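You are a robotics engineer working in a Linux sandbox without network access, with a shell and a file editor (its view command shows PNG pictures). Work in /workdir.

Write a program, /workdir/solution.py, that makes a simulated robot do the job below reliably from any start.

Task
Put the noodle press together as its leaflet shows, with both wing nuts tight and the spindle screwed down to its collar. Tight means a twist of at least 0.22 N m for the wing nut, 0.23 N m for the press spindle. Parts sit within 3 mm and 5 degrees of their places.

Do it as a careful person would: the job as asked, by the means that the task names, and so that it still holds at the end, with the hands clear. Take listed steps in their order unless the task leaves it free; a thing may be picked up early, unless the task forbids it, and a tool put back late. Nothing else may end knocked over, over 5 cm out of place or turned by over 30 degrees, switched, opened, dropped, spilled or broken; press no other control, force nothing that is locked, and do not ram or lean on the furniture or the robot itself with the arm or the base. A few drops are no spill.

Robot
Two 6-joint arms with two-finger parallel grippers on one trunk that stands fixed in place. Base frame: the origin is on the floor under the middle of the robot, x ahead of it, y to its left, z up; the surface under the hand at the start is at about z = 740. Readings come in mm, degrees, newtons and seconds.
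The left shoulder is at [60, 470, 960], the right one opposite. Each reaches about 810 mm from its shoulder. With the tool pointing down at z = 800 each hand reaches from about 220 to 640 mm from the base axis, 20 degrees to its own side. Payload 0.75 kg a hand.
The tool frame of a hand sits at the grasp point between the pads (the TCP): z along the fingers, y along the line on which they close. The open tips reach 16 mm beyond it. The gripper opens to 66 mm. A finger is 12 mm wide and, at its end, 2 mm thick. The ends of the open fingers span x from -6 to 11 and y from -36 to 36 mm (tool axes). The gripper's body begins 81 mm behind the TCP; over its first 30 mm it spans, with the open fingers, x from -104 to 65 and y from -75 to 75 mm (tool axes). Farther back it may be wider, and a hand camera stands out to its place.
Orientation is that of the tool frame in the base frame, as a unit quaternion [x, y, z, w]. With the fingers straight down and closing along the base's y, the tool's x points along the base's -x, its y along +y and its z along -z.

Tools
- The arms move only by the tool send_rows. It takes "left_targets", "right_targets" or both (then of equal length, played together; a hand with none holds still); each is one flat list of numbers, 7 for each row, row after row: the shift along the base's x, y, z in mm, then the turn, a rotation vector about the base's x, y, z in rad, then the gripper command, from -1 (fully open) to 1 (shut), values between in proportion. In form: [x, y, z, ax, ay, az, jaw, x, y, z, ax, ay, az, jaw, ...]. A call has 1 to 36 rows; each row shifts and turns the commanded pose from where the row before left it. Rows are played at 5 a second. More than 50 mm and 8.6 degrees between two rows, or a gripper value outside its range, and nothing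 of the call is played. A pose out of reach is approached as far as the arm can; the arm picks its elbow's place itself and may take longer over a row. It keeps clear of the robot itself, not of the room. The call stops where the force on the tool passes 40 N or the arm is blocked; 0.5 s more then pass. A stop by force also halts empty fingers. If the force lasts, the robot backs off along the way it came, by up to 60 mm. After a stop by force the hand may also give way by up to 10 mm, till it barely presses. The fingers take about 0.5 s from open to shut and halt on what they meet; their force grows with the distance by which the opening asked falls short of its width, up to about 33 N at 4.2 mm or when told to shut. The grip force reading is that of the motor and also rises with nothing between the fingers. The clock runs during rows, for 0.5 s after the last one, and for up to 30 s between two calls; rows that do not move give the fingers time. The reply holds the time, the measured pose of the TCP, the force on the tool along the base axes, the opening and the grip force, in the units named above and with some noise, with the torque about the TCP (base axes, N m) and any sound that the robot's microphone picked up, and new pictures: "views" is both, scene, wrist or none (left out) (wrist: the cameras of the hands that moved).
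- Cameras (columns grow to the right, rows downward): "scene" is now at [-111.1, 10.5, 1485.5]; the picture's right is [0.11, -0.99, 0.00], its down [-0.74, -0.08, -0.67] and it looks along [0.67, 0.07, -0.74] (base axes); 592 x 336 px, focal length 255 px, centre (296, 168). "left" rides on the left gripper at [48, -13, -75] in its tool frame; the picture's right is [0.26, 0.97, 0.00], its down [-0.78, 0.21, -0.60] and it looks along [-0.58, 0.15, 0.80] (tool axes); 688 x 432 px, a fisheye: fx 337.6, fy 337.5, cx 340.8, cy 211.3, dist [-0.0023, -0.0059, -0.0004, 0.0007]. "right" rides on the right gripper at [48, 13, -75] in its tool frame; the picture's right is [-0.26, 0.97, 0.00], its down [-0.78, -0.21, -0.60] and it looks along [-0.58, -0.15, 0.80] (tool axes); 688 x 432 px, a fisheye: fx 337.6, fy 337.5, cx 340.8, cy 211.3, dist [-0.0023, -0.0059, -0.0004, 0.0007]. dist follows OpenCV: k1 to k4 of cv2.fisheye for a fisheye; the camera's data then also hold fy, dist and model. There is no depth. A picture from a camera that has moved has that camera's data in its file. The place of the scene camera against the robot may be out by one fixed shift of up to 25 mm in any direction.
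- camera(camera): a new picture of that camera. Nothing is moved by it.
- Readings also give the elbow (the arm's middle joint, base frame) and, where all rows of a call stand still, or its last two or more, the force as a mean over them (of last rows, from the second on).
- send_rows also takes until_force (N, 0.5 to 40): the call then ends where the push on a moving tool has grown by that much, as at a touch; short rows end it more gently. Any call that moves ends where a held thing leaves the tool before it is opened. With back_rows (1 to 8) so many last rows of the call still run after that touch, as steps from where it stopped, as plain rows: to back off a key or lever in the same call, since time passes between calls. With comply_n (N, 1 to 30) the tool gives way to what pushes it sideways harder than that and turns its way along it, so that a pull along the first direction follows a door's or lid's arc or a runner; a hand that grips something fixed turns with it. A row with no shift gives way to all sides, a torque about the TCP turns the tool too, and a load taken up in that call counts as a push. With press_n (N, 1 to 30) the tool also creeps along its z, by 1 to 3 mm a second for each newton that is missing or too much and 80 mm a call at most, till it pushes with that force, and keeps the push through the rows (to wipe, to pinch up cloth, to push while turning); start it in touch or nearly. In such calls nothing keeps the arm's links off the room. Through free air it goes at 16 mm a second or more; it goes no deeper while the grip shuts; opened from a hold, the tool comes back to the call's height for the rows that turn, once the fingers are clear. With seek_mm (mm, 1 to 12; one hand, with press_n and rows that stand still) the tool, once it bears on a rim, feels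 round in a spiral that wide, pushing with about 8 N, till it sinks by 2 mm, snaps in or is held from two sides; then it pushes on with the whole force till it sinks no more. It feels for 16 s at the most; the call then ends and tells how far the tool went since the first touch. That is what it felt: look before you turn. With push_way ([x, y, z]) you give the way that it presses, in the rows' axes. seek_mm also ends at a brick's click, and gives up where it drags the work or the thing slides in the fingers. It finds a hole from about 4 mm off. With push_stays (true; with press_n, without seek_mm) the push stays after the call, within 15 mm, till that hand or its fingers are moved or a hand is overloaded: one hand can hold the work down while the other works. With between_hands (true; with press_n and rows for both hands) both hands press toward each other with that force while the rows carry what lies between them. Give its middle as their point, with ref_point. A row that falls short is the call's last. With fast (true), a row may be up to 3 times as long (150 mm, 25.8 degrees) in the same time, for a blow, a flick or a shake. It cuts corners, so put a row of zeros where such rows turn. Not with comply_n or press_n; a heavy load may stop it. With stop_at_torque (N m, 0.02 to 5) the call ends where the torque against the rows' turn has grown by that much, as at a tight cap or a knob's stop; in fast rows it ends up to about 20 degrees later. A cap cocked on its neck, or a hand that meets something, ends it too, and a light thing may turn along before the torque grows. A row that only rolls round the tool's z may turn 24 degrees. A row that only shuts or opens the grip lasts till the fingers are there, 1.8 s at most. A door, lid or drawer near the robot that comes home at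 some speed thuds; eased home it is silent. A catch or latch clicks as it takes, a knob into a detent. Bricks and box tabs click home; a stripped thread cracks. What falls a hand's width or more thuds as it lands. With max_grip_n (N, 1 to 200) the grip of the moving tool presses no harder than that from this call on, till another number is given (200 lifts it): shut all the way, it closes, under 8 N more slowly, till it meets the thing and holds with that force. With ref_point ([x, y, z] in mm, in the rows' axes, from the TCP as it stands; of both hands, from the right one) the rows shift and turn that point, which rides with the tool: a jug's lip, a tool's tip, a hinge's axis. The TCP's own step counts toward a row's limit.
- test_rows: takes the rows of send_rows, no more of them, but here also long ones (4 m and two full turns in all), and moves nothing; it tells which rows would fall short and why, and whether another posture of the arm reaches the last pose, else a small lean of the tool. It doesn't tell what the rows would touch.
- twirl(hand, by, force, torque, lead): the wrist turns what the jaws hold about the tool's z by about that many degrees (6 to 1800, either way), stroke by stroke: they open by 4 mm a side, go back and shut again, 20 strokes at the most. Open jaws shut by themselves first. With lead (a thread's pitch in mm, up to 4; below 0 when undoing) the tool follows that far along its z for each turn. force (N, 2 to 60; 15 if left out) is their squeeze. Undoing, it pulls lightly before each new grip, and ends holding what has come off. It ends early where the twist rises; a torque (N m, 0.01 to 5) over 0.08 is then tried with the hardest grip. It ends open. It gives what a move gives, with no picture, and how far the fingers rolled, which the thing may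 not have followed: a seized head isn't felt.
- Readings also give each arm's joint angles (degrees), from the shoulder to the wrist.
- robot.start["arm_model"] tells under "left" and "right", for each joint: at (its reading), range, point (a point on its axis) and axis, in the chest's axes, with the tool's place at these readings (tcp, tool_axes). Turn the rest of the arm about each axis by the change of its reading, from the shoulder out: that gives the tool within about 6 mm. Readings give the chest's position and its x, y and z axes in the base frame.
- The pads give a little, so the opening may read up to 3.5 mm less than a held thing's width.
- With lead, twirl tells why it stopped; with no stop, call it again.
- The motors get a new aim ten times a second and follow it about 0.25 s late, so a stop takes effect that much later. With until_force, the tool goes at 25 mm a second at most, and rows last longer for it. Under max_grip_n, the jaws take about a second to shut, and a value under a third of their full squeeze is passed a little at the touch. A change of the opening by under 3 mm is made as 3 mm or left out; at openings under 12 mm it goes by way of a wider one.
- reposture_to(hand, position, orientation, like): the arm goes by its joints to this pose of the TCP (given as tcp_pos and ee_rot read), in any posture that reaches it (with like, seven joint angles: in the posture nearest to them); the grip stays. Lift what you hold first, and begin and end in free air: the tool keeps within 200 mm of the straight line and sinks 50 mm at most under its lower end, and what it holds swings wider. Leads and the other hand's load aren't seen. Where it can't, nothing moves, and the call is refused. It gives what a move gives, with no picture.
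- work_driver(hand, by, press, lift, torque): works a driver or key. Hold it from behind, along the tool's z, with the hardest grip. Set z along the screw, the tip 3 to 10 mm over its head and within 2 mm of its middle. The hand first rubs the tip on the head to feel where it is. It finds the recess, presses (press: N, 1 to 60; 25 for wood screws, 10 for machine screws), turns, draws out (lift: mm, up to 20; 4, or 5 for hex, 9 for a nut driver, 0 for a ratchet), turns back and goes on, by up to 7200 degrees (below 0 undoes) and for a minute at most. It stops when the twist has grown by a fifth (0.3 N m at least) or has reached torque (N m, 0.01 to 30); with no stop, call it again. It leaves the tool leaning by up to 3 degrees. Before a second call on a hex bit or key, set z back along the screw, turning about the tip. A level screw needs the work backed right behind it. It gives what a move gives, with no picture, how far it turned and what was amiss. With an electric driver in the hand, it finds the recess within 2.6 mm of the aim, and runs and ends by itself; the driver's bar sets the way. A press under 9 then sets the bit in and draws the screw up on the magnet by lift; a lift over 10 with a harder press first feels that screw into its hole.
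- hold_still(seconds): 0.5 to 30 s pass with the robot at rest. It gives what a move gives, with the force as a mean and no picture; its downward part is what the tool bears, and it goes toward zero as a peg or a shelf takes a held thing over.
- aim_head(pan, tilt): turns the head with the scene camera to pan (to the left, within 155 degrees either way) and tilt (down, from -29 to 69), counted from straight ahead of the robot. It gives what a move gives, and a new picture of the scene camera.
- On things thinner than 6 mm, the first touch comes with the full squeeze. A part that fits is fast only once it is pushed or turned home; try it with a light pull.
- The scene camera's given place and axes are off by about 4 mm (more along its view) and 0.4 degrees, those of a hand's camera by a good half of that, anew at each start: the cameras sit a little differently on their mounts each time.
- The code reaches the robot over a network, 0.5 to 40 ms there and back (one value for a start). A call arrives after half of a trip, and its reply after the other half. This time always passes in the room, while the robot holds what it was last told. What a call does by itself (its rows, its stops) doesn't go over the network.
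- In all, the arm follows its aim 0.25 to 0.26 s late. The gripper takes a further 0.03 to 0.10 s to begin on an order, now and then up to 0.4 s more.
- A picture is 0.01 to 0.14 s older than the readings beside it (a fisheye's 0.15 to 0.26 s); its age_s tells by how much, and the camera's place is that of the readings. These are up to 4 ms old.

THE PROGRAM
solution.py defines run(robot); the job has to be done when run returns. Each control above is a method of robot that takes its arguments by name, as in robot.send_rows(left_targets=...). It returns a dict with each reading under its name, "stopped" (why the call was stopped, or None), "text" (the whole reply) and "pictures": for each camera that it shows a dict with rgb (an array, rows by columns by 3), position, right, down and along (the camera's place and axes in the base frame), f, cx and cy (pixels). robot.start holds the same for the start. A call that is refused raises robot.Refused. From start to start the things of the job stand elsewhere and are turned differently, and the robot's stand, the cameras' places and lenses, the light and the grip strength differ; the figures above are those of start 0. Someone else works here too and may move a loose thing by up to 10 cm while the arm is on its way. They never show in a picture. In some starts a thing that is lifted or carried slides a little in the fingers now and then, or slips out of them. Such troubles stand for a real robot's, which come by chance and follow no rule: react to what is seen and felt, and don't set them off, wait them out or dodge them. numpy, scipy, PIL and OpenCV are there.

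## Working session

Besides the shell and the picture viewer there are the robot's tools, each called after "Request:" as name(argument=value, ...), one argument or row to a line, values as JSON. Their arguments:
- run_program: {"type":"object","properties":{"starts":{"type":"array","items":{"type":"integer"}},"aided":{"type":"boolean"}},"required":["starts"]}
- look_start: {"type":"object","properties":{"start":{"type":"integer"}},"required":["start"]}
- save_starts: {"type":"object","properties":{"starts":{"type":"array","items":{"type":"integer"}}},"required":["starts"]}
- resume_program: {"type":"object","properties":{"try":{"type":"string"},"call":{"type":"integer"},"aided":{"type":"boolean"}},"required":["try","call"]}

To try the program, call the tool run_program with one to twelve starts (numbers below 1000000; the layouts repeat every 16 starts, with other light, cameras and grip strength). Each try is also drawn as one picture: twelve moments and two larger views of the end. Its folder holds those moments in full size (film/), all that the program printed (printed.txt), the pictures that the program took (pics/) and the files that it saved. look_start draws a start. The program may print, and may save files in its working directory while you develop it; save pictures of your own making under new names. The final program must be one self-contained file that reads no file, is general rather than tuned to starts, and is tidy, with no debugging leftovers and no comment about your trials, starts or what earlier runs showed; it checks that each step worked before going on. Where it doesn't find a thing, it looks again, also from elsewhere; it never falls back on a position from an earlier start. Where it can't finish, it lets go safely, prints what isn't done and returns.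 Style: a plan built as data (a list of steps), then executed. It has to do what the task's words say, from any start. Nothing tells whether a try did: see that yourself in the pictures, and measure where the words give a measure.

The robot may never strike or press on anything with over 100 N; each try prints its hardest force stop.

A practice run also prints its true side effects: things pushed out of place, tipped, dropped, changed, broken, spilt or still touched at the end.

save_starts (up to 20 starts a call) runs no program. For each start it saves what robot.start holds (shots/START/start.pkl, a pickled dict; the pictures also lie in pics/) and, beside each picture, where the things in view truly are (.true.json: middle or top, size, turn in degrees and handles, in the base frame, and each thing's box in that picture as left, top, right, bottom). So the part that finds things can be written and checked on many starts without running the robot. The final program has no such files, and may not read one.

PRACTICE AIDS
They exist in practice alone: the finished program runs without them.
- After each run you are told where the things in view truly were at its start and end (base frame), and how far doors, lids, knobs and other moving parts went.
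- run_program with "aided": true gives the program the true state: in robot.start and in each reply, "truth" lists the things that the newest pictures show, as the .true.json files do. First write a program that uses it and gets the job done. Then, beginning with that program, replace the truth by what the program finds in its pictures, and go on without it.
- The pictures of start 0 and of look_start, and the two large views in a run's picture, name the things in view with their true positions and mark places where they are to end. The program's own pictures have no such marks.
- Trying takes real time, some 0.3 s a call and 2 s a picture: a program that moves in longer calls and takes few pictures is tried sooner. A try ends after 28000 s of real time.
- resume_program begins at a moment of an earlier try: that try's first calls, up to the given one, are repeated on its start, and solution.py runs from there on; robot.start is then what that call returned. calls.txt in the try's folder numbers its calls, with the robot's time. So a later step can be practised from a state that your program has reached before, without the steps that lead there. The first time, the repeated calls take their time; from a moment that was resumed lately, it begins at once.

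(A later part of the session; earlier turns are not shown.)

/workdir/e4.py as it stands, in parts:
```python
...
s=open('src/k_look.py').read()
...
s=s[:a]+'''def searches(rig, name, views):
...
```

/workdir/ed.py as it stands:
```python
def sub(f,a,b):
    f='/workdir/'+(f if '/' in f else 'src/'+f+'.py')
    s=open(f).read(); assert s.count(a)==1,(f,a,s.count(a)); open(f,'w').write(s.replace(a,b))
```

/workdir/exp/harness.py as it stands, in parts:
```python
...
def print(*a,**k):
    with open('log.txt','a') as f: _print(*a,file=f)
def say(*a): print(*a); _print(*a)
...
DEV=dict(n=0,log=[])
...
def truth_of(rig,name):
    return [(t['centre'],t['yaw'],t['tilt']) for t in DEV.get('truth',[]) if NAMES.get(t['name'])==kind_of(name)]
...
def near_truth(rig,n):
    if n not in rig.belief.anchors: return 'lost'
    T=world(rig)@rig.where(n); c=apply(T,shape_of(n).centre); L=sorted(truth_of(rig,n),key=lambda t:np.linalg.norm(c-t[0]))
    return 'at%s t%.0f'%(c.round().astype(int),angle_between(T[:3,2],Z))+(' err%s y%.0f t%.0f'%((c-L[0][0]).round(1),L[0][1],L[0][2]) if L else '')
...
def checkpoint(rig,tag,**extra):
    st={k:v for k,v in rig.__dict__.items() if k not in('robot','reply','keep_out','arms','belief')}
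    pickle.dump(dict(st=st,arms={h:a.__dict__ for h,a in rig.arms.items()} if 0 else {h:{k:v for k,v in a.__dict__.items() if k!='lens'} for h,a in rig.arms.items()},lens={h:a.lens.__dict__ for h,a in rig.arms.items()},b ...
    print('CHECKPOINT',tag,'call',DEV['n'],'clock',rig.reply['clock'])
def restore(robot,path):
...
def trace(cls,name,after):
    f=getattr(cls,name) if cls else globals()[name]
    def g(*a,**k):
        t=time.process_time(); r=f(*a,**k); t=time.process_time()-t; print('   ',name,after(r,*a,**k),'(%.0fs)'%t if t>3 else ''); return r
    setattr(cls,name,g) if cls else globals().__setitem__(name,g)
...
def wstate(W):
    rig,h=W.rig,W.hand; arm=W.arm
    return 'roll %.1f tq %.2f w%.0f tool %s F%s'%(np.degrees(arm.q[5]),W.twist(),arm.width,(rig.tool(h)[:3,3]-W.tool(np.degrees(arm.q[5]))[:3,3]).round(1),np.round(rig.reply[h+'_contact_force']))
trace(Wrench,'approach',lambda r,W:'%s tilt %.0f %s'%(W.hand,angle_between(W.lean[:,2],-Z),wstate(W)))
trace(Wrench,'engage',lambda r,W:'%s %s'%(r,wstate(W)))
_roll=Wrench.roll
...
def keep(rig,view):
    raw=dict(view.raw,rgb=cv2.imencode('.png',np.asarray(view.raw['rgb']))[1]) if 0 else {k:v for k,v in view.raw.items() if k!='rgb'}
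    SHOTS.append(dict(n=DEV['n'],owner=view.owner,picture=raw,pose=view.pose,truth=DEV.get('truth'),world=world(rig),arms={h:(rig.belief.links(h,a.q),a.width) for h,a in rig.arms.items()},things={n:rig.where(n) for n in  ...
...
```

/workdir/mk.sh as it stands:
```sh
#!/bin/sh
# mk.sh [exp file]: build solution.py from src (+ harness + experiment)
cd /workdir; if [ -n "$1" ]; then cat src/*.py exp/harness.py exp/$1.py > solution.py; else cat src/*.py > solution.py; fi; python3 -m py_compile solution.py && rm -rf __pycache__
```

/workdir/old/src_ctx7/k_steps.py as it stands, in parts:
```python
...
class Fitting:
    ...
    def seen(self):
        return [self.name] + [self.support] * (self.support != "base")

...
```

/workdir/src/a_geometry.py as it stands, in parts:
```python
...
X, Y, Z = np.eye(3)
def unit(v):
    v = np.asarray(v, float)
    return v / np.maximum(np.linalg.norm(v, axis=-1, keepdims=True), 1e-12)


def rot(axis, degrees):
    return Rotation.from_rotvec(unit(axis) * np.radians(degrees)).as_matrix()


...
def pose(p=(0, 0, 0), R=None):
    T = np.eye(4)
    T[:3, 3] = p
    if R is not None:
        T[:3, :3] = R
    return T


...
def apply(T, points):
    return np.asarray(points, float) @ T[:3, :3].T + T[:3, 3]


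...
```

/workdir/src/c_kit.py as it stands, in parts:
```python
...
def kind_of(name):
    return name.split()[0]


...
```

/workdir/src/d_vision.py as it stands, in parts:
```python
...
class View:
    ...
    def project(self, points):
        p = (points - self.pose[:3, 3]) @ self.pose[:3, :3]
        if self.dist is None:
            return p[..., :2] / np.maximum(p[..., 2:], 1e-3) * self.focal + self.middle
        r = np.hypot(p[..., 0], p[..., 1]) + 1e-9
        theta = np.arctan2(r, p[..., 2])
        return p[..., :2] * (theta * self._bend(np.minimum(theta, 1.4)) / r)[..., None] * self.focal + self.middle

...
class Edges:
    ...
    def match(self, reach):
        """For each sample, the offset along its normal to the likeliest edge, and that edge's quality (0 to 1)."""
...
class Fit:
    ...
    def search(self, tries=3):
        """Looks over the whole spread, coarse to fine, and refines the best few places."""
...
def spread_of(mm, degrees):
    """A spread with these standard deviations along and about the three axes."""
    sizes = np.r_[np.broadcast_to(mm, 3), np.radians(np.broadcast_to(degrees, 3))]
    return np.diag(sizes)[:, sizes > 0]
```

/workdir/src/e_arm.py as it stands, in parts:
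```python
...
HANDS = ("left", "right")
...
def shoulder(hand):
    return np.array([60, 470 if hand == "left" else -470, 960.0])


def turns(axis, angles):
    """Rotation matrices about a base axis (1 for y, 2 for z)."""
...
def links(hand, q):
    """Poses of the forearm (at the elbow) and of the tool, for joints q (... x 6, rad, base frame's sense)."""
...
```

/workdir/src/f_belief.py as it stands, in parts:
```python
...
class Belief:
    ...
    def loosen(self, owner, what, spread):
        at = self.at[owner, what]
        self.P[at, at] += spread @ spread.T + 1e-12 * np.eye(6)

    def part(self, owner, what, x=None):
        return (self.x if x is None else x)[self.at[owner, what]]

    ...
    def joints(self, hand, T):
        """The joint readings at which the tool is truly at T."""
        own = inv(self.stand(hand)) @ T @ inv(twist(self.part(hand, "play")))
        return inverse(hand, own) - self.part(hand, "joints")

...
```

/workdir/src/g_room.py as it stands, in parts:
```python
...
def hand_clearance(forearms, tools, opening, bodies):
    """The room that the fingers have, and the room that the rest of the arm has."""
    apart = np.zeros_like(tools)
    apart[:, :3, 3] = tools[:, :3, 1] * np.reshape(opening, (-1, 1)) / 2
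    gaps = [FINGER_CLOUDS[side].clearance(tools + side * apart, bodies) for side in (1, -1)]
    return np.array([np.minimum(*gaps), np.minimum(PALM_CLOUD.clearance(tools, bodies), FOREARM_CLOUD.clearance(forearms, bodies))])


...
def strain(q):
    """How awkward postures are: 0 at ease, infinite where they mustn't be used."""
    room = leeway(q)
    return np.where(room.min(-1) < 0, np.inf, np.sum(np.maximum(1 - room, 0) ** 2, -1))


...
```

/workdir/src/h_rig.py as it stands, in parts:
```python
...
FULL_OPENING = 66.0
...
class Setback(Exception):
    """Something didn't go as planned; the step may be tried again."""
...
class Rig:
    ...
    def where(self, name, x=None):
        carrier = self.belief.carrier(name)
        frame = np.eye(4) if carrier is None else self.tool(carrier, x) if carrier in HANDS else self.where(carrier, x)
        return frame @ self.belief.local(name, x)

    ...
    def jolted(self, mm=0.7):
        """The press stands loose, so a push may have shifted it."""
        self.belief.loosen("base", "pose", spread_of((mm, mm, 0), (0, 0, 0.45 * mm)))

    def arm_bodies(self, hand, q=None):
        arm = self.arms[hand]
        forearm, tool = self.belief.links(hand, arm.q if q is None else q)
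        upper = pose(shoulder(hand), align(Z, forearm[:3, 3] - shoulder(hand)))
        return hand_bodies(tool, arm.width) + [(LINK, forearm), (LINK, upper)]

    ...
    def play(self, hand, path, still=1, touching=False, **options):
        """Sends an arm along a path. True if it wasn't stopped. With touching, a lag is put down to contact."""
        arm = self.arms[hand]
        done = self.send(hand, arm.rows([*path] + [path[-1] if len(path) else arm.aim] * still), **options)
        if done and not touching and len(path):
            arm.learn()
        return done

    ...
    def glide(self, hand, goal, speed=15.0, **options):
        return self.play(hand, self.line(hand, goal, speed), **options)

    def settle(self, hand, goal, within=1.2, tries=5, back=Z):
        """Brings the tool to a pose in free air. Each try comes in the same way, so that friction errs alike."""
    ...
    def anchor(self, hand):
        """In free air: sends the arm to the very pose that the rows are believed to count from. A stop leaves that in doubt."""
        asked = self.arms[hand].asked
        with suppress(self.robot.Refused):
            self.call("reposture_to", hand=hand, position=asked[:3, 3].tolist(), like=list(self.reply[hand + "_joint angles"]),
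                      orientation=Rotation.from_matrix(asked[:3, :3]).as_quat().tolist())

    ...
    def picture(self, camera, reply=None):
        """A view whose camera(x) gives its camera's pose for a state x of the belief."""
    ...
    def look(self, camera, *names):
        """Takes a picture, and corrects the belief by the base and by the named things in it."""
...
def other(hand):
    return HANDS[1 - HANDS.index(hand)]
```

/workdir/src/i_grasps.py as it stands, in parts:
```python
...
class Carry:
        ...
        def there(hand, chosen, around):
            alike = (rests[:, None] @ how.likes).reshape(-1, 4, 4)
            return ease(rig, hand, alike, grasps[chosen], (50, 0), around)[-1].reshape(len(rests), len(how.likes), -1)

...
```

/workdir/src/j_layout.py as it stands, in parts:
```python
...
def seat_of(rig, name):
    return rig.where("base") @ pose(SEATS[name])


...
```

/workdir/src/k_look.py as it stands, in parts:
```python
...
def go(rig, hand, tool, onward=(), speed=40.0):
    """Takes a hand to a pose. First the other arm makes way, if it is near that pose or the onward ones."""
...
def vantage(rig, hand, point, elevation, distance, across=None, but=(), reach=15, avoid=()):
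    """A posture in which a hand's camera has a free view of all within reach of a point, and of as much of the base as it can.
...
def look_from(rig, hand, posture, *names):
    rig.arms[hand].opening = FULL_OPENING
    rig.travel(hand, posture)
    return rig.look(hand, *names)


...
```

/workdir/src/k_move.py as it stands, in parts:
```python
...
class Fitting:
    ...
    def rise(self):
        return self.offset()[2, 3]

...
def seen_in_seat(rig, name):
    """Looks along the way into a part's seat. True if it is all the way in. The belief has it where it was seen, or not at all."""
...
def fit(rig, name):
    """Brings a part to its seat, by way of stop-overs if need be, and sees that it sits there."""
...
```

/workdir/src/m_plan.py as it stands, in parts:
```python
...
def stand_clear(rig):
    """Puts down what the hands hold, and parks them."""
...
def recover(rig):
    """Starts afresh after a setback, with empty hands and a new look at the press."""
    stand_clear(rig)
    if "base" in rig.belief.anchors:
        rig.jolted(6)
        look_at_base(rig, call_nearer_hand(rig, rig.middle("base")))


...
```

```bash
cd /workdir && cp -r src old/src_ctx12 && cat > src/l_wrench.py <<'E'


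# ------------------------------------------------------------------- screwing
class Wrench:
    """Screws a wing nut or the spindle down: the two fingers are the pins of a wrench, which the tool's roll turns.

    That also works with the tool leaning, as it must at the far end of the arm's reach.
    """
    # loose, firm: the height on the part at which the pins bear and their opening, to run it down and to tighten it;
    # depth: how far their tips reach past that height; clear, back: the opening and the retreat that free them for the way back;
    # wings: the part's axis that they push on; pitch and travel: of the thread; step: degrees for each row
    KINDS = {"nut": dict(loose=(12.5, 25), firm=(3.5, 21), depth=1.5, clear=34, back=31, wings=0, pitch=1.25, travel=7, step=7.2),
             "spindle": dict(loose=(72, 42), firm=(72, 42), depth=19, clear=42, back=50, wings=1, pitch=1.5, travel=8.5, step=4)}
    END, SWEEP, LIMIT = 125, 250, 170  # rolls: where a stroke ends, how long it is, and how far the wrist may go
    TIGHT = 0.38  # N m over the twist that it runs with; some of it is lost between fingers and wings

    def __init__(self, rig, name):
        self.rig, self.name = rig, name
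        self.__dict__.update(self.KINDS[kind_of(name)])
        self.running = []  # the twist at the end of each free stroke
        self.overshoot = 0.0  # how much deeper than asked the pins come to rest
        self.height = self.loose[0]  # where the pins bear, over the part's lowest place
        cost, self.hand, self.lean = min(self.stances(), key=lambda stance: stance[0])
        if not np.isfinite(cost):
            raise Setback("the %s is out of reach" % name)
        self.arm = rig.arms[self.hand]

    def point(self):
        return apply(seat_of(self.rig, self.name), (self.height - self.travel) * Z)

    def to_go(self):
        """How far the part was still up when it was last seen."""
        return self.rig.where(self.name)[2, 3] - seat_of(self.rig, self.name)[2, 3] + self.travel

    def postures(self, hand, lean, back, rolls):
        q = self.rig.belief.joints(hand, pose(self.point(), lean) @ pose((self.depth - 16.3 - back) * Z))
        return np.array([np.r_[q[:5], np.radians(roll)] for roll in rolls])

    def stances(self):
        """(cost, hand, the tool's lean) for all ways to stand over the part."""
        rig, rolls = self.rig, np.linspace(-self.END, self.END, 11)
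        bodies = rig.keep_out + rig.bodies([self.name])
        for hand in HANDS:
            out = unit((self.point() - shoulder(hand)) * [1, 1, 0])
            for tilt in range(0, 40, 2):
                lean = rot(np.cross(out, Z), tilt) @ np.c_[-out, np.cross(Z, out), -Z]
                q = np.vstack([self.postures(hand, lean, back, rolls) for back in (0, self.back + 15)])
                room = hand_clearance(*rig.belief.links(hand, q), self.clear, bodies).min()
                yield strain(q).max() + (tilt / 15) ** 2 + np.exp(-max(room, -3) / 3), hand, lean

    def posture(self, roll, back=0.0):
        return self.postures(self.hand, self.lean, back, [roll])[0]

    def tool(self, roll, back=0.0):
        return self.rig.belief.tool(self.hand, self.posture(roll, back))

    def rolled(self):
        return np.degrees(self.arm.aim[5])

    def off(self):
        """How far the pins are from where they should be."""
        return self.rig.tool(self.hand)[:3, 3] - self.tool(self.rolled())[:3, 3]

    def centred(self):
        return np.hypot(*self.off()[:2]) < 8

    def twist(self):
        return -np.array(self.rig.reply[self.hand + "_wrist_torque"]) @ self.rig.tool(self.hand)[:3, 2]

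    def load(self):
        """The twist over and above that of the free strokes."""
        return self.twist() - np.clip(np.median(self.running or [0.15]), 0.08, 0.22)

    def roll(self, to, step, **options):
        rolls = np.linspace(self.rolled(), to, 1 + max(1, int(np.ceil(abs(to - self.rolled()) / step))))[1:]
        return self.rig.play(self.hand, [np.r_[self.arm.aim[:5], np.radians(roll)] for roll in rolls], touching=True, **options)

    def across(self):
        """The roll at which the fingers stand on either side of the part's wings."""
        wings = self.rig.where(self.name)[:3, self.wings]
        return min(range(-150, 30, 5), key=lambda roll: abs(self.tool(roll)[:3, 1] @ wings))

    def approach(self):
        rig, hand = self.rig, self.hand
        self.arm.opening, self.height = FULL_OPENING, self.loose[0] + self.to_go()
        go(rig, hand, self.tool(self.across(), self.back + 15), [self.tool(roll) for roll in np.linspace(-self.END, self.END, 7)])
        rig.anchor(hand)
        rig.belief.loosen(self.name, "pose", spread_of((0.3, 0.3, 0.5), (0.3, 0.3, 10)))
        rig.look(hand, self.name)
        self.arm.opening = self.clear
        rig.settle(hand, self.tool(self.across(), self.back), 1.5, 3, -self.lean[:, 2])

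    def engage(self, height, opening):
        """Brings the pins down between the wings. True if they got there."""
        rig, arm, self.height = self.rig, self.arm, height
        if not rig.glide(self.hand, self.tool(self.rolled(), self.overshoot), 12.0, touching=True):
            return False
        arm.side, arm.opening = np.zeros(6), opening
        return rig.play(self.hand, [], still=2) and arm.width < opening + 2.5 and self.centred() and self.off()[2] < 9

    def release(self):
        """Takes the pins off the wings, and up."""
        self.roll(max(self.rolled() - 24, -self.LIMIT), 12)
        self.arm.opening = self.clear
        for _ in range(3):  # a call ends early when the part is felt to leave the fingers
            if self.rig.glide(self.hand, self.tool(self.rolled(), self.back), 14.0, touching=True):
                break

    def stroke(self):
        """Turns to the end of the stroke, in pieces so that a pin that catches can't drag the press. True if the part ran freely."""
        for roll in np.arange(self.END, self.rolled() + 20, -60)[::-1]:
            if not (self.roll(roll, self.step, stop_at_torque=0.16) and self.centred() and self.load() < 0.16):
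                return False
        self.running.append(self.twist())
        return True

    def run_down(self):
        """Turns the part stroke by stroke. True if it stopped with the pins still on its wings."""
        for to_go in np.arange(self.to_go(), -2.5, -self.pitch / 2):
            engaged = self.engage(self.loose[0] + max(to_go, 0), self.loose[1])
            self.overshoot = np.clip(self.overshoot - 0.3 * self.off()[2], -4, 7)
            if not (engaged and self.stroke()):
                return engaged and self.centred()
            self.release()
            self.roll(self.END - self.SWEEP, 22)
            self.arm.bias[:5] += 0.3 * (self.arm.aim - self.arm.q)[:5]
        return False

    def tighten(self, contact):
        """Sets the pins deep, and turns on in small steps from about the roll where they meet the wings. True if the part became tight."""
        self.roll(contact - 20, 12)
        if not self.engage(*self.firm):
            return False
        while self.centred() and self.rolled() < min(contact + (60 if self.load() > 0.08 else 25), self.LIMIT):
            if self.load() > self.TIGHT:
                return True
            self.roll(self.rolled() + 1.3, 2)
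        return False

    def run(self):
        """True if the part became tight; False if the pins lost it on the way."""
        self.approach()
        tight = self.to_go() < 1.5 and self.engage(*self.loose) and self.tighten(self.across() + 45)
        if not tight:
            self.arm.opening = self.clear
            tight = self.run_down() and self.tighten(self.rolled())
        self.release()
        self.rig.glide(self.hand, self.tool(self.rolled(), self.back + 20), 12.0)
        self.rig.jolted()
        return tight


def screw(rig, name):
    """Puts a nut or the spindle on its thread, screws it tight, and sees that it is all the way down."""
    fit(rig, name)
    wrench = Wrench(rig, name)
    for _ in range(8):
        if wrench.run():
            break
        fit(rig, name)
    else:
        raise Setback("the %s didn't become tight" % name)
    if not seen_in_seat(rig, name) or wrench.to_go() > 1.5:
        raise Setback("the %s is tight, but not down" % name)
E
grep -n "approach\|seen_in_seat nut" runs/043_start74/log.txt | head -3; grep -n "#35[0-4]" runs/043_start74/log.txt | cut -c1-200; sed -n 1,200p runs/043_start74/printed.txt | tail -5 | cut -c1-300; ls runs/043_start74 | grep -v "^ov" | tr '\n' ' '
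```

```text
279:    seen_in_seat nut left [ 0.3 -0.1 -1.4] [-0.1  0.7 73.1] at[507  10 964] t0 err[ 0.3  0.4 -1.1] y73 t0 
282:    approach left tilt 24 roll -115.1 tq 0.08 w34 tool [-8.9  8.8 33.4] F[-2.  2.  2.] 
315:    seen_in_seat nut left [ 0.1 -0.1 -7.5] [-0.5 -0.  87.4] at[507  10 958] t0 err[ 0.4  0.1 -1.3] y87 t0 
278: #351 look left | base 0.75/168 z0.5 | board 0.64/29 z0.6
280: #354 look left | base 0.64/62 z0.9 | nut left 0.44/77 z0.8 at[507  11 964] t0 err[ 0.4  0.5 -1.2] y73 t0
 [12 #784 the fingers missed the spindle]
 [12 #868 the fingers missed the spindle]
 [12 #889 the spindle is not where it was]
sim s by step 0:20 1:55 2:0 3:164 4:163 5:112 6:116 7:113 8:107 9:107 10:486 11:342 12:1505
real 4157 s, cpu 468, calls 1028, 632 MB
calls.txt cp_01.pkl cp_02.pkl cp_03.pkl cp_04.pkl cp_05.pkl cp_06.pkl cp_07.pkl cp_08.pkl cp_09.pkl cp_10.pkl cp_11.pkl cp_12.pkl cp_13.pkl film film.png log.pkl log.txt pics printed.txt shots.pkl solution.py 
```

```bash
cd /workdir && python3 - <<'E'
from ed import sub
sub('l_wrench','-2.5, -self.pitch / 2','-3, -self.pitch / 2')
sub('exp/harness.py',"trace(Wrench,'engage',lambda r,W:'%s %s'%(r,wstate(W)))","trace(Wrench,'engage',lambda r,W,h,o:'%s %s h%.1f'%(r,wstate(W),h))")
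E
cat > exp/w3.py <<'E'
_st=Wrench.stances
def stances(self): return [s for s in _st(self) if s[1]==DEV.get('hand',s[1])]
Wrench.stances=stances
def undo(rig,name,by):
    W=Wrench(rig,name); ac=W.across; W.across=lambda: ac()+180*(ac()<-30); W.approach(); a=W.across()
    W.engage(*W.loose); W.roll(a-25,12); W.engage(*W.firm); W.roll(a-90,2); W.roll(a-75,5); W.arm.opening=25; W.engage(*W.loose); W.roll(max(a-45-by,-165),7)
    W.roll(W.rolled()+48,12); W.release(); rig.glide(W.hand,W.tool(W.rolled(),W.back+20),12.0); rig.jolted()
def again(rig,name,hands):
    say(name,'first',truth_of(rig,name))
    for k,h in enumerate(hands):
        try:
            DEV.pop('hand',None); undo(rig,name,(100,160)[k%2]); DEV['hand']=h; print('=== STEP 10 again',h); n=DEV['n']
            screw(rig,name); say(h[0],'calls',DEV['n']-n,near_truth(rig,name).split(']')[-1])
        except Setback as e: say(e); recover(rig)
    DEV.pop('hand',None)
def main(robot):
    rig,_=restore(robot,CP)
    for name,hands in JOBS:
        print('=== STEP 10',name); screw(rig,name); again(rig,name,hands)
    stand_clear(rig)
CP='043_start74/cp_10.pkl'; JOBS=[('nut left',['left','right','left','right'])]
E
./mk.sh w3
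```

```text
(no output)
```

Request:
resume_program(
  try="043_start74",
  call=315,
  aided=true,
)

```text
start 74: the program ran to its end; ended at 2199 s after 791 calls; force stops 0; side effects: none; picture: runs/044_start74/film.png
truly, at the start (base frame, mm): cradle plate middle [390.0, 265.0, 759.0], turned -91.0 degrees; noodle die middle [633.0, 8.0, 764.0], turned 62.0 degrees; press barrel middle [622.0, 195.0, 789.0], turned -90.0 degrees; piston middle [507.0, 336.0, 769.0], turned 10.0 degrees; spacer sleeve middle [577.0, -257.0, 807.0], turned -90.0 degrees; spacer sleeve middle [577.0, -307.0, 807.0], turned -90.0 degrees; cross bar middle [482.0, 190.0, 760.0], turned -90.0 degrees; wing nut middle [419.0, -137.0, 761.0], turned -76.0 degrees; wing nut middle [374.0, -289.0, 761.0], turned 121.0 degrees; press spindle middle [577.0, -365.0, 803.0], turned 0.0 degrees; press base middle [507.0, -60.0, 857.0], turned -90.0 degrees; noodle press board middle [507.0, -60.0, 746.0], turned -90.0 degrees
truly, at the end (base frame, mm): cradle plate middle [506.0, -60.0, 834.0], turned -90.0 degrees; noodle die middle [507.0, -60.0, 845.0], turned 110.0 degrees; press barrel middle [508.0, -60.0, 881.0], turned -48.0 degrees; spacer sleeve middle [507.0, 10.0, 886.0], turned -62.0 degrees; spacer sleeve middle [507.0, -130.0, 886.0], turned -60.0 degrees; cross bar middle [506.0, -60.0, 939.0], turned -90.0 degrees; wing nut middle [507.0, 10.0, 958.0], turned 44.0 degrees; wing nut middle [375.0, -292.0, 760.0], turned 121.0 degrees; press spindle middle [577.0, -365.0, 803.0], turned 0.0 degrees; drying stand middle [577.0, -315.0, 775.0], turned -90.0 degrees
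nut left first [([507.0, 10.0, 958.0], 45.0, 0), ([376.0, -292.0, 760.0], 121.0, 90)]
l calls 77  y55 t0
r calls 170  y49 t0
l calls 55  y48 t0
r calls 134  y44 t0
real 1885 s, cpu 30, calls 1106, 293 MB
```

```bash
cd /workdir && cat > wr3.py <<'E'
import sys,re,numpy as np,glob
for s in sys.argv[1:]:
  for f in sorted(glob.glob('runs/%s*/log.txt'%s)):
    out=''; firm=False; T=[]
    def flush():
        global out,T
        if T:
            tq=[t[1] for t in T]; k=int(np.argmax(tq)); up=[t[0] for t in T if t[1]>0.25]
            out+=' {%.0f..%.0f rise@%s max %.2f@%.0f d%.0f z%.0f w%d}'%(T[0][0],T[-1][0],'%.0f'%up[0] if up else '-',tq[k],T[k][0],T[-1][2],T[-1][3],T[-1][4]); T=[]
    for l in open(f):
        l=l.strip()
        if l.startswith('=== STEP 1') and l[10] in '012': flush(); out+='\n  '+l[9:11]+':'
        m=re.match(r'seen_in_seat (nut|spin).*?\[ *\S+ +\S+ +(\S+) *\].* (y\S+)',l)
        if m: flush(); out+=' S%s,%s'%(m[2],m[3])
        m=re.search(r'roll (-?[\d.]+) tq (-?[\d.]+) w(\d+) tool \[([^]]*)\]',l)
        if not m: continue
        v=np.array(m[4].split(),float); d=np.hypot(*v[:2])
        if l.startswith('approach'): flush(); out+=' A'+l.split()[1][0]+l.split()[3]
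        elif l.startswith('engage'):
            flush(); firm=l.endswith(('h3.5','h72.0'))
            out+=' F(z%.0f,d%.0f,w%s)'%(v[2],d,m[3]) if firm else '|' if 'True' in l else ''
            if 'False' in l: out+=' X(z%.0f,d%.0f,w%s)'%(v[2],d,m[3])
        elif firm: T.append((float(m[1]),float(m[2]),d,v[2],int(m[3])))
        elif d>6 or 'False' in l or float(m[2])>0.28: out+=' %.0f@%.0f(z%.0f,%.0f)%s'%(d,float(m[1]),v[2],100*float(m[2]),'!'*('False' in l))
    flush(); print(f[5:16],out)
E
python3 wr3.py 044
```

```text
044_start74 
  10: S-1.5,y69 Al24| 14@125(z5,21) S-1.7,y-78 Al24| 7@125(z7,29)| 6@65(z7,8) 10@125(z6,19) S-3.2,y-95 Al24| 7@125(z6,34)|||||||| 8@65(z9,12) 12@125(z4,10) S-8.6,y101 Al24| F(z3,d1,w20) {-119..-75 rise@- max 0.21@-91 d6 z5 w22}| 4@-58(z3,0)! F(z4,d2,w22) {-77..-49 rise@-77 max 0.40@-56 d9 z9 w20} S-9.,y56 Al24| F(z3,d1,w20) X(z3,d1,w20)| 3@-42(z3,-6)! F(z4,d1,w22) {-62..-47 rise@-62 max 0.58@-47 d3 z8 w23} S-8.9,y45 Al24| F(z4,d0,w20) X(z4,d0,w20) {-0..-0 rise@- max -0.13@-0 d1 z8 w20}|
  10: S-8.7,y136 Al24| F(z3,d2,w21) {26..70 rise@- max 0.17@49 d3 z4 w22}| 3@122(z0,-3)! F(z2,d1,w22) {102..126 rise@116 max 0.53@126 d3 z3 w23} S-8.9,y55 Al24| F(z4,d2,w18) {-10..-10 rise@- max -0.08@-10 d2 z5 w20}|
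  10: S-8.4,y-145 Ar26| F(z4,d2,w21) {41..85 rise@- max 0.17@76 d1 z2 w20}|| 13@64(z8,7) S-8.9,y74 Ar26| F(z1,d0,w21) {-3..41 rise@- max 0.23@23 d6 z9 w20}| 10@65(z5,12) S-9.1,y65 Ar26| F(z1,d2,w21) {7..52 rise@41 max 0.51@52 d2 z4 w22} S-9.2,y49 Al24| F(z4,d1,w22) {-5..-5 rise@- max -0.10@-5 d6 z13 w20} X(z3,d8,w25)
  10: S-8.8,y78 Al24| F(z2,d1,w18) X(z2,d1,w18)| 2@-56(z2,9)! F(z5,d2,w22) {-68..-28 rise@-58 max 0.56@-28 d7 z10 w22} S-9.1,y48 Al24| F(z5,d1,w22) {22..22 rise@- max 0.03@22 d7 z10 w21} X(z5,d8,w25)
  10: S-8.6,y-172 Ar26| F(z2,d1,w21) {-114..-70 rise@- max 0.21@-106 d7 z6 w21}| 14@65(z5,14) S-9.,y77 Ar26| F(z1,d0,w21) {-4..41 rise@36 max 0.32@40 d2 z6 w21}| 2@51(z1,-11)! F(z3,d1,w21) {31..52 rise@48 max 0.60@52 d2 z4 w19} S-9.3,y44
```

```bash
cd /workdir && grep -E "approach|engage|roll (True|False)" runs/044_start74/log.txt | sed -e 's/ \+/ /g' -e 's/True/T/; s/False/F/; s/tool //; s/roll T roll//; s/F\[.*\]//' | cut -c1-60 | head -58 | paste - - | column -t -s$'\t'
```

```text
bash: column: command not found
```

```bash
cd /workdir && grep -E "approach|engage|roll (True|False)" runs/044_start74/log.txt | sed -e 's/ \+/ /g' -e 's/True/T/; s/False/F/; s/tool //; s/roll T roll//; s/F\[.*\]//' | cut -c1-60 | head -36
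cat > exp/w4.py <<'E'
def main(robot):
    rig,_=restore(robot,'043_start74/cp_10.pkl'); name='nut left'; fit(rig,name); checkpoint(rig,'w')
    W=Wrench(rig,name); W.approach(); o=other(W.hand); p=W.point()
    avoid=[b for r in range(-170,171,30) for back in (0,40) for b in rig.arm_bodies(W.hand,W.posture(r,back))]
    look_from(rig,o,vantage(rig,o,p,15,120,W.lean[:,2],[name],avoid=avoid),name)
    ims=[]
    def snap():
        for h in (o,W.hand):
            v=rig.picture(h); keep(rig,v); d=np.linalg.norm(p-v.pose[:3,3]); r=int(337*32/d)
            im=cv2.getRectSubPix(np.clip(v.rgb,0,255).astype('uint8')[...,::-1].copy(),(2*r,2*r),tuple(map(float,v.project(p)))); im=cv2.resize(im,(200,200),interpolation=cv2.INTER_CUBIC)
            u=v.project(p+10*Z)-v.project(p); im=cv2.warpAffine(im,cv2.getRotationMatrix2D((100,100),np.degrees(np.arctan2(u[0],-u[1])) if h==o else 180,1),(200,200))
            im=(255*(im/255)**0.6).astype('uint8'); f=W.off()
            cv2.putText(im,'%.0f d%.0f z%.0f %.2f'%(W.rolled(),np.hypot(*f[:2]),f[2],W.twist()),(2,12),0,0.45,(0,255,0),1); ims.append(im)
        print('   snap',wstate(W),truth_of(rig,name)[:1])
    def out(tag):
        A=[np.vstack(ims[k:k+2]) for k in range(0,len(ims),2)]
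        while len(A)%6: A.append(0*A[0])
        cv2.imwrite('seq_%s.png'%tag,np.vstack([np.hstack(A[k:k+6]) for k in range(0,len(A),6)])); ims.clear()
    for tag,h,w in (('a',12.5,25),('b',7,21),('c',4,21)):
        W.engage(h+6,w); snap()
        for r in np.linspace(W.rolled(),125,12)[1:]: W.roll(r,7.2); snap()
        out(tag); W.release(); W.roll(-125,22)
E
./mk.sh w4
```

```text
 approach left tilt 24 roll -110.1 tq 0.08 w34 [-9. 8.6 31.4
 engage T roll -110.0 tq -0.05 w25 [-1.2 0.4 3.1]  h18.0 
  -55.0 tq 0.11 w25 [ 2.4 -0.1 3.6] 
  5.2 tq 0.13 w24 [ 0.6 -1.4 7.6] 
  64.8 tq 0.16 w24 [-4.4 -3.6 6. ] 
  124.7 tq 0.21 w25 [-10.6 -8.4 5.1] 
 approach left tilt 24 roll -145.2 tq 0.05 w34 [-8.9 9.4 28.
 engage T roll -145.2 tq -0.04 w25 [ 0.5 0.5 -0.1]  h17.7 
  -115.0 tq 0.08 w25 [ 1.4 0.6 -2.5] 
  -55.2 tq 0.14 w26 [4.4 1.8 1.3] 
  5.4 tq 0.14 w25 [ 3.5 -0.2 7. ] 
  64.9 tq 0.16 w25 [-3.4 -3.2 6.2] 
  124.8 tq 0.29 w25 [-6.3 -2.7 6.7] 
 engage T roll -125.2 tq -0.01 w25 [ 1.1 0.9 -0.2]  h17.1 
  -55.1 tq 0.13 w25 [3.7 1. 2.5] 
  4.9 tq 0.16 w25 [ 3.2 -1.3 7.2] 
  65.1 tq 0.08 w25 [-3.5 -5. 6.8] 
  124.8 tq 0.19 w25 [-7.3 -7.2 5.9] 
 approach left tilt 24 roll -125.1 tq 0.08 w34 [-7.9 9.4 28.
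 engage T roll -124.7 tq -0.00 w25 [ 1. -0.8 -0.6]  h16.3 
  -54.8 tq 0.15 w24 [3.5 0.3 0.9] 
  5.3 tq 0.03 w26 [1.2 0.9 7.6] 
  65.0 tq 0.16 w26 [-5.1 -3.1 5.7] 
  124.7 tq 0.34 w26 [-6.7 -3.2 6.3] 
 engage T roll -125.1 tq -0.01 w25 [ 0.5 0.7 -2. ]  h15.7 
  -55.2 tq 0.15 w26 [ 4.2 1.7 -2.5] 
  4.9 tq 0.11 w25 [-0.9 -2.4 -5.5] 
  64.9 tq 0.13 w25 [-1.7 -0.1 -5.1] 
  125.1 tq 0.12 w25 [ 2.8 3.7 -4.5] 
 engage T roll -125.1 tq -0.00 w25 [ 1.7 0.4 -2.6]  h15.1 
  -55.2 tq 0.14 w26 [ 3.3 0.9 -2.7] 
  4.9 tq 0.10 w25 [-1.6 -2. -2.5] 
  64.9 tq 0.06 w24 [-1.5 -1.3 -1.1] 
  125.0 tq 0.12 w25 [-0.9 -0.7 -2. ] 
 engage T roll -125.1 tq -0.01 w24 [ 1.3 0.7 -0.9]  h14.4 
  -54.9 tq 0.15 w25 [ 1.6 -0.7 -2.5] 
```

Request:
resume_program(
  try="043_start74",
  call=315,
  aided=true,
)

```text
start 74: the program ran to its end; ended at 1214 s after 164 calls; force stops 0; side effects: none; picture: runs/045_start74/film.png
truly, at the start (base frame, mm): cradle plate middle [390.0, 265.0, 759.0], turned -91.0 degrees; noodle die middle [633.0, 8.0, 764.0], turned 62.0 degrees; press barrel middle [622.0, 195.0, 789.0], turned -90.0 degrees; piston middle [507.0, 336.0, 769.0], turned 10.0 degrees; spacer sleeve middle [577.0, -257.0, 807.0], turned -90.0 degrees; spacer sleeve middle [577.0, -307.0, 807.0], turned -90.0 degrees; cross bar middle [482.0, 190.0, 760.0], turned -90.0 degrees; wing nut middle [419.0, -137.0, 761.0], turned -76.0 degrees; wing nut middle [374.0, -289.0, 761.0], turned 121.0 degrees; press spindle middle [577.0, -365.0, 803.0], turned 0.0 degrees; press base middle [507.0, -60.0, 857.0], turned -90.0 degrees; noodle press board middle [507.0, -60.0, 746.0], turned -90.0 degrees
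truly, at the end (base frame, mm): cradle plate middle [507.0, -60.0, 834.0], turned -90.0 degrees; noodle die middle [507.0, -60.0, 845.0], turned 111.0 degrees; press barrel middle [508.0, -60.0, 881.0], turned -48.0 degrees; piston middle [507.0, -60.0, 872.0], turned 70.0 degrees; spacer sleeve middle [508.0, 10.0, 886.0], turned -61.0 degrees; spacer sleeve middle [508.0, -129.0, 886.0], turned -60.0 degrees; cross bar middle [507.0, -59.0, 939.0], turned -90.0 degrees; wing nut middle [507.0, 10.0, 963.0], turned -127.0 degrees; wing nut middle [376.0, -292.0, 760.0], turned 121.0 degrees; press spindle middle [577.0, -365.0, 803.0], turned 0.0 degrees; press base middle [507.0, -60.0, 857.0], turned -90.0 degrees; noodle press board middle [507.0, -60.0, 746.0], turned -90.0 degrees; drying stand middle [577.0, -315.0, 775.0], turned -90.0 degrees; noodle press leaflet middle [814.0, -131.0, 873.0], turned -88.0 degrees
real 457 s, cpu 15, calls 479, 296 MB
```

View /workdir/runs/045_start74/seq_a.png

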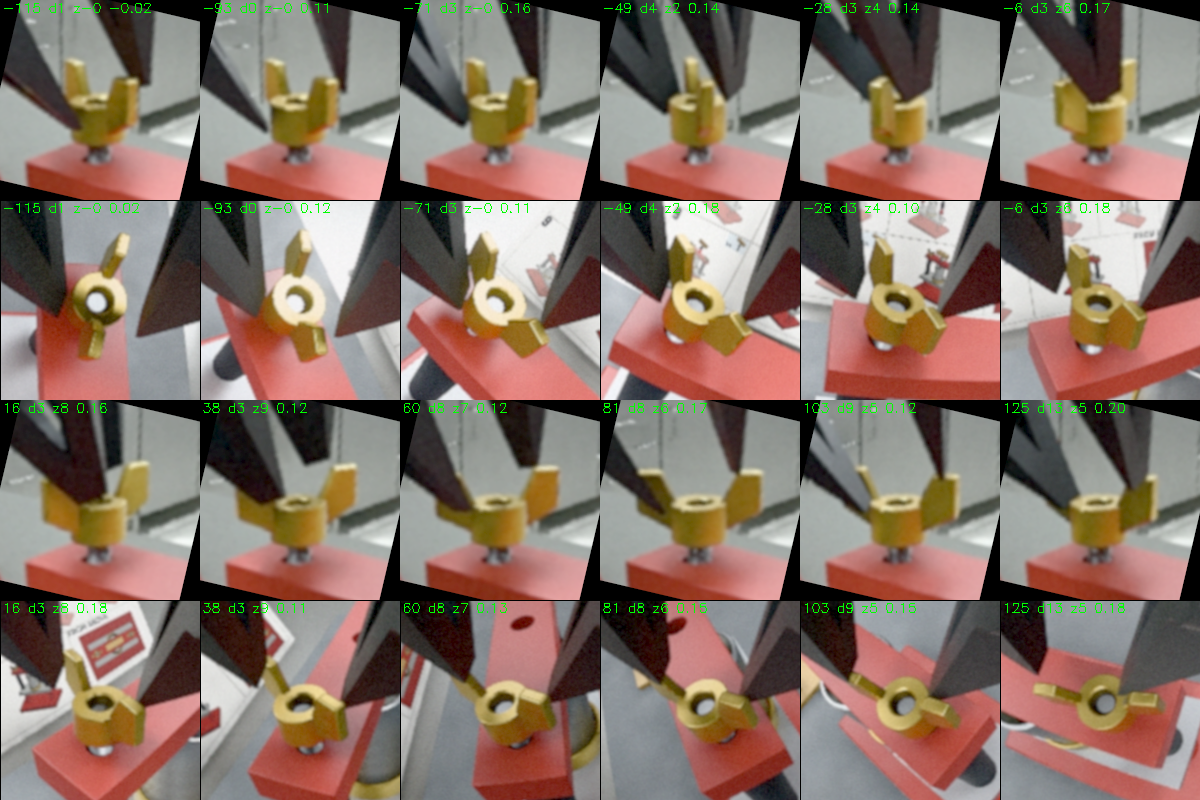

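View /workdir/runs/045_start74/seq_b.png

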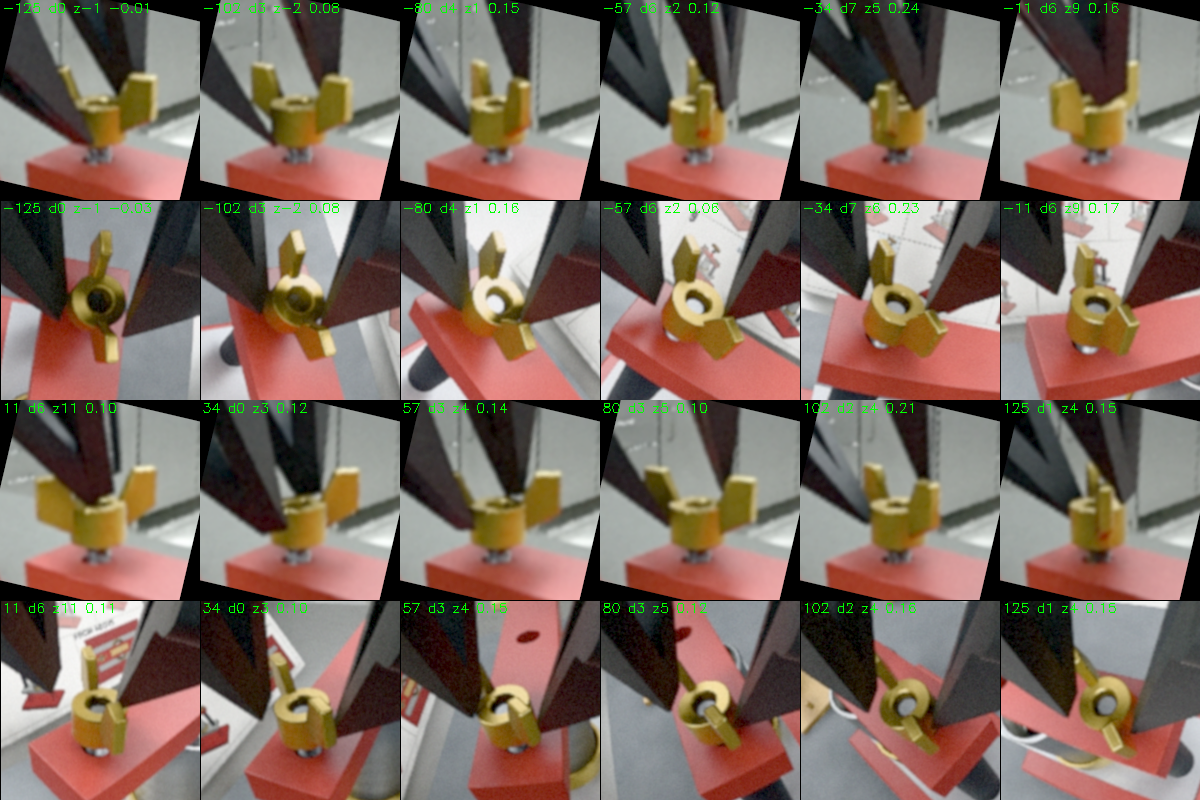

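```bash
cd /workdir && grep -E "snap|CHECK" runs/045_start74/log.txt | sed -e 's/ \+/ /g' -e 's/tool //; s/snap roll//; s/\[(\[.*\],//' | cut -c1-70
```

```text
CHECKPOINT w call 352 clock 1062.5
  -114.5 tq 0.02 w25 [ 0.5 -0.5 -0.3] F[ 3. -3. 0.]  72.0, 0)]
  -93.0 tq 0.12 w25 [ 0. -0.4 -0.5] F[ 6. -7. 2.]  72.0, 0)]
  -71.5 tq 0.11 w26 [ 2.8 0.3 -0.4] F[-1. 1. -1.]  71.0, 0)]
  -49.6 tq 0.18 w25 [3.9 0.5 1.9] F[ 6. -5. 1.]  51.0, 0)]
  -27.9 tq 0.10 w25 [3. 0.7 4.1] F[ 8. -8. 3.]  24.0, 0)]
  -6.1 tq 0.18 w25 [ 2.9 -0.9 6. ] F[ 7. -8. 3.]  6.0, 0)]
  15.9 tq 0.18 w24 [ 2. -2.2 7.9] F[ 11. -12. 6.]  -12.0, 0)]
  37.6 tq 0.11 w25 [-1.8 -2.8 9. ] F[-2. 0. 1.]  -27.0, 0)]
  59.5 tq 0.13 w25 [-5.8 -5.7 7.5] F[-4. 2. -1.]  -35.0, 0)]
  81.1 tq 0.15 w24 [-6.3 -5.2 5.7] F[ 3. -6. 8.]  -53.0, 0)]
  103.4 tq 0.15 w25 [-6.7 -6.4 5.4] F[-2. -1. 2.]  -74.0, 0)]
  125.0 tq 0.18 w25 [-10.2 -7.5 5.5] F[-6. 3. -1.]  -80.0, 0)]
  -125.2 tq -0.03 w21 [ 0.1 -0.4 -0.9] F[ 6. -6. 1.]  -80.0, 0)]
  -102.5 tq 0.08 w20 [ 1.6 2.4 -1.6] F[ 3. -2. -1.]  -90.0, 0)]
  -79.4 tq 0.16 w19 [2.7 2.9 1.2] F[-4. 5. -3.]  -115.0, 0)]
  -56.8 tq 0.06 w22 [4.8 3.4 2.4] F[ 1. -1. -0.]  -131.0, 0)]
  -34.2 tq 0.23 w20 [6.6 1.3 5.5] F[ 6. -5. 2.]  -150.0, 0)]
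  -11.5 tq 0.17 w20 [6.4 0.6 8.7] F[ 4. -2. 2.]  -178.0, 0)]
  11.3 tq 0.11 w20 [ 5.7 -0.1 11.1] F[ 9. -8. 5.]  152.0, 0)]
  34.0 tq 0.10 w22 [-0.3 -0.2 3.5] F[ 2. -2. 0.]  142.0, 0)]
  56.7 tq 0.15 w20 [-2.5 -0.7 3.9] F[-10. 9. -4.]  126.0, 0)]
  79.6 tq 0.12 w20 [-2.7 -1.1 4.8] F[-3. 3. -1.]  101.0, 0)]
  102.2 tq 0.16 w20 [-2.2 -0.7 4. ] F[ 6. -6. 6.]  74.0, 0)]
  124.6 tq 0.15 w20 [-0.7 0.8 3.8] F[-6. 6. 0.]  49.0, 0)]
  -125.1 tq -0.05 w22 [ 0.8 -1.3 -0.4] F[ 8. -9. 3.]  50.0, 0)]
  -102.4 tq 0.11 w21 [ 0.5 -0.6 -1.2] F[ 6. -6. 1.]  50.0, 0)]
  -79.5 tq 0.06 w20 [ 0.6 -0.7 -1.5] F[ 8. -8. 1.]  50.0, 0)]
  -56.8 tq 0.12 w21 [ 1.7 -0.4 0. ] F[ 10. -10. 2.]  34.0, 0)]
  -34.0 tq 0.07 w21 [ 2.5 -0.8 2.2] F[ 9. -9. 4.]  15.0, 0)]
  -11.4 tq 0.18 w21 [1.9 0.5 4.9] F[-1. 2. 0.]  -7.0, 0)]
  11.1 tq 0.15 w20 [ 1.5 -2.2 6.6] F[ 9. -10. 7.]  -18.0, 0)]
  34.1 tq 0.09 w21 [-1.5 -1.7 5. ] F[-6. 6. -3.]  -33.0, 0)]
  56.9 tq 0.13 w21 [-2. -1.3 4.7] F[-1. -0. 1.]  -53.0, 0)]
  79.3 tq 0.14 w21 [-1.7 -0.7 3.9] F[-8. 8. -2.]  -77.0, 0)]
  102.3 tq 0.16 w21 [-1. 0.4 3. ] F[ 5. -6. 6.]  -104.0, 0)]
  124.8 tq 0.16 w22 [0.7 2.5 3.9] F[-7. 7. 1.]  -127.0, 0)]
```

```bash
cd /workdir && python3 - <<'E'
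from ed import sub
f='l_wrench'
sub(f,'''    # loose, firm: the height on the part at which the pins bear and their opening, to run it down and to tighten it;''',
'''    # loose, firm: the height on the part, once it is down, at which the pins bear, and their opening: to run it down and to tighten it;''')
sub(f,'loose=(12.5, 25), firm=(3.5, 21), depth=1.5, clear=34, back=31','loose=(9, 24), firm=(3.5, 21), depth=1.5, clear=34, back=33')
sub(f,'loose=(72, 42), firm=(72, 42), depth=19, clear=42, back=50','loose=(75, 42), firm=(73, 42), depth=20.5, clear=42, back=52')
sub(f,'''        self.height = self.loose[0]  # where the pins bear, over the part's lowest place\n''','''        self.height = self.loose[0]\n''')
sub(f,'FULL_OPENING, self.loose[0] + self.to_go()','FULL_OPENING, self.loose[0]')
sub(f,'''        for to_go in np.arange(self.to_go(), -3, -self.pitch / 2):
            engaged = self.engage(self.loose[0] + max(to_go, 0), self.loose[1])
''','''        for _ in range(int(2 * self.travel / self.pitch) + 6):
            engaged = self.engage(*self.loose)
''')
sub(f,'''        self.roll(contact - 20, 12)
        if not self.engage(*self.firm):
            return False
        while self.centred() and self.rolled() < min(contact + (60 if self.load() > 0.08 else 25), self.LIMIT):
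            if self.load() > self.TIGHT:
                return True
            self.roll(self.rolled() + 1.3, 2)
        return False
''','''        for _ in range(4):  # leaning pins climb up the wings, and are then set anew
            self.arm.opening = self.loose[1] + 2
            self.roll(contact - 18, 12)
            if not self.engage(*self.firm):
                break
            deep, loads = self.off()[2], [0, 0]
            while self.off()[2] < deep + 4 and self.centred():
                self.roll(self.rolled() + (1 if loads[-1] > 0.15 else 2), 2)
                loads.append(self.load())
                if np.mean(loads[-2:]) > self.TIGHT:
                    return True
                if self.rolled() > min(contact + (25 if max(loads[-2:]) < 0.1 else 70), self.LIMIT):
                    return False
            contact = self.rolled()
        return False
''')
E
sed -i "s/'h72.0'/'h73.0'/" wr3.py
cat > exp/w5.py <<'E'
exec(open('/workdir/exp/w3.py').read().split('def main')[0])
_load=Wrench.load
def load(W):
    r=_load(W)
    if W.height==W.firm[0] and (r>0.08 or DEV.get('on')):
        W.rig.picture(W.hand); a=_load(W); W.rig.play(W.hand,[],still=5); b=_load(W); W.rig.play(W.hand,[],still=5); c=_load(W)
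        t=min(truth_of(W.rig,W.name),key=lambda t:np.linalg.norm(t[0]-W.point()))
        print('CURVE',W.hand,'%.0f'%W.rolled(),t[1],'%.2f %.2f %.2f %.2f'%(r,a,b,c))
    return r
Wrench.load=load
Wrench.TIGHT=0.5
def main(robot):
    rig,_=restore(robot,'045_start74/cp_w.pkl')
    for name,hands in [('nut left',['left','right']),('nut right',['right'])]:
        print('=== STEP 10',name); screw(rig,name); again(rig,name,hands)
    stand_clear(rig)
E
./mk.sh w5
```

```text
(no output)
```

Request:
resume_program(
  try="045_start74",
  call=352,
  aided=true,
)

```text
start 74: the program ran to its end; ended at 1074 s after 4 calls; force stops 0; side effects: none; picture: runs/046_start74/film.png
truly, at the start (base frame, mm): cradle plate middle [390.0, 265.0, 759.0], turned -91.0 degrees; noodle die middle [633.0, 8.0, 764.0], turned 62.0 degrees; press barrel middle [622.0, 195.0, 789.0], turned -90.0 degrees; piston middle [507.0, 336.0, 769.0], turned 10.0 degrees; spacer sleeve middle [577.0, -257.0, 807.0], turned -90.0 degrees; spacer sleeve middle [577.0, -307.0, 807.0], turned -90.0 degrees; cross bar middle [482.0, 190.0, 760.0], turned -90.0 degrees; wing nut middle [419.0, -137.0, 761.0], turned -76.0 degrees; wing nut middle [374.0, -289.0, 761.0], turned 121.0 degrees; press spindle middle [577.0, -365.0, 803.0], turned 0.0 degrees; press base middle [507.0, -60.0, 857.0], turned -90.0 degrees; noodle press board middle [507.0, -60.0, 746.0], turned -90.0 degrees
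truly, at the end (base frame, mm): cradle plate middle [502.0, -57.0, 834.0], turned -93.0 degrees; noodle die middle [501.0, -57.0, 845.0], turned 108.0 degrees; press barrel middle [501.0, -56.0, 881.0], turned -51.0 degrees; piston middle [501.0, -57.0, 872.0], turned 63.0 degrees; spacer sleeve middle [506.0, 12.0, 886.0], turned -64.0 degrees; spacer sleeve middle [501.0, -127.0, 886.0], turned -62.0 degrees; cross bar middle [504.0, -57.0, 939.0], turned -92.0 degrees; wing nut middle [399.0, -131.0, 760.0], turned -105.0 degrees; wing nut middle [376.0, -292.0, 760.0], turned 121.0 degrees; press spindle middle [577.0, -365.0, 803.0], turned 0.0 degrees; press base middle [503.0, -58.0, 857.0], turned -93.0 degrees; noodle press board middle [507.0, -60.0, 746.0], turned -90.0 degrees; drying stand middle [577.0, -315.0, 775.0], turned -90.0 degrees; noodle press leaflet middle [814.0, -131.0, 873.0], turned -88.0 degrees
RESYNCED right
603, in look
    v=_look(self,camera,*names); DEV['n']+=camera=='scene'; keep(self,v); s=' #%d look %s'%(DEV['n'],camera)
  File "solution.py", line 1307, in look
    self.refind_base(view)
    ~~~~~~~~~~~~~~~~^^^^^^
  File "solution.py", line 1318, in refind_base
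    raise Setback("the press has shifted")
<run_path>.Setback: the press has shifted

real 10 s, cpu 2, calls 356, 181 MB
```

```bash
cd /workdir && python3 wr3.py 046; python3 - <<'E'
import numpy as np,re
S=[]
for l in open('/workdir/runs/046_start74/log.txt'):
    if l.startswith('=== STEP'): S.append([])
    if l.startswith('CURVE'): w=l.split(); S[-1].append([float(x) for x in w[2:]])
for s in S:
    s=np.array(s)
    if len(s): print('noise',np.std(s[:,2]-s[:,3]).round(3),np.std(s[:,4]-s[:,5]).round(3),' '.join('%.0f:%.0f=%.0f'%(r[0],r[1],100*r[2:].mean()) for r in s))
E
```

```text
046_start74 
  10:
```

```bash
cd /workdir && sed -n '1,2p;314,318p;350,354p' runs/045_start74/calls.txt | cut -c1-150; wc -l runs/04[56]_start74/calls.txt; sed -n '314,318p;350,358p' runs/046_start74/calls.txt | cut -c1-150; cat runs/046_start74/log.txt | head -8 | cut -c1-200
```

```text
1 2.5 s send_rows
2 5.5 s send_rows
314 956.1 s send_rows
315 956.8 s send_rows
316 964.6 s send_rows
317 965.3 s send_rows
318 971.5 s send_rows
350 1058.6 s send_rows
351 1061.8 s send_rows
352 1062.5 s send_rows
353 1069.6 s send_rows
354 1070.4 s reposture_to
  479 runs/045_start74/calls.txt
  356 runs/046_start74/calls.txt
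  835 total
314 956.1 s send_rows
315 956.8 s send_rows
316 964.6 s send_rows
317 965.3 s send_rows
318 971.5 s send_rows
350 1059.7 s send_rows
351 1062.9 s send_rows
352 1063.6 s send_rows
353 1064.7 s send_rows
354 1065.3 s send_rows
355 1073.0 s send_rows
356 1073.8 s send_rows
RESYNCED right
=== STEP 10 nut left
 #354 look left | base 0.27/63 z1.4 | board 0.64/29 z0.4
Traceback (most recent call last):
  File "solution.py", line 2709, in run
    try: main(robot)
         ~~~~^^^^^^^
  File "solution.py", line 2726, in main
```

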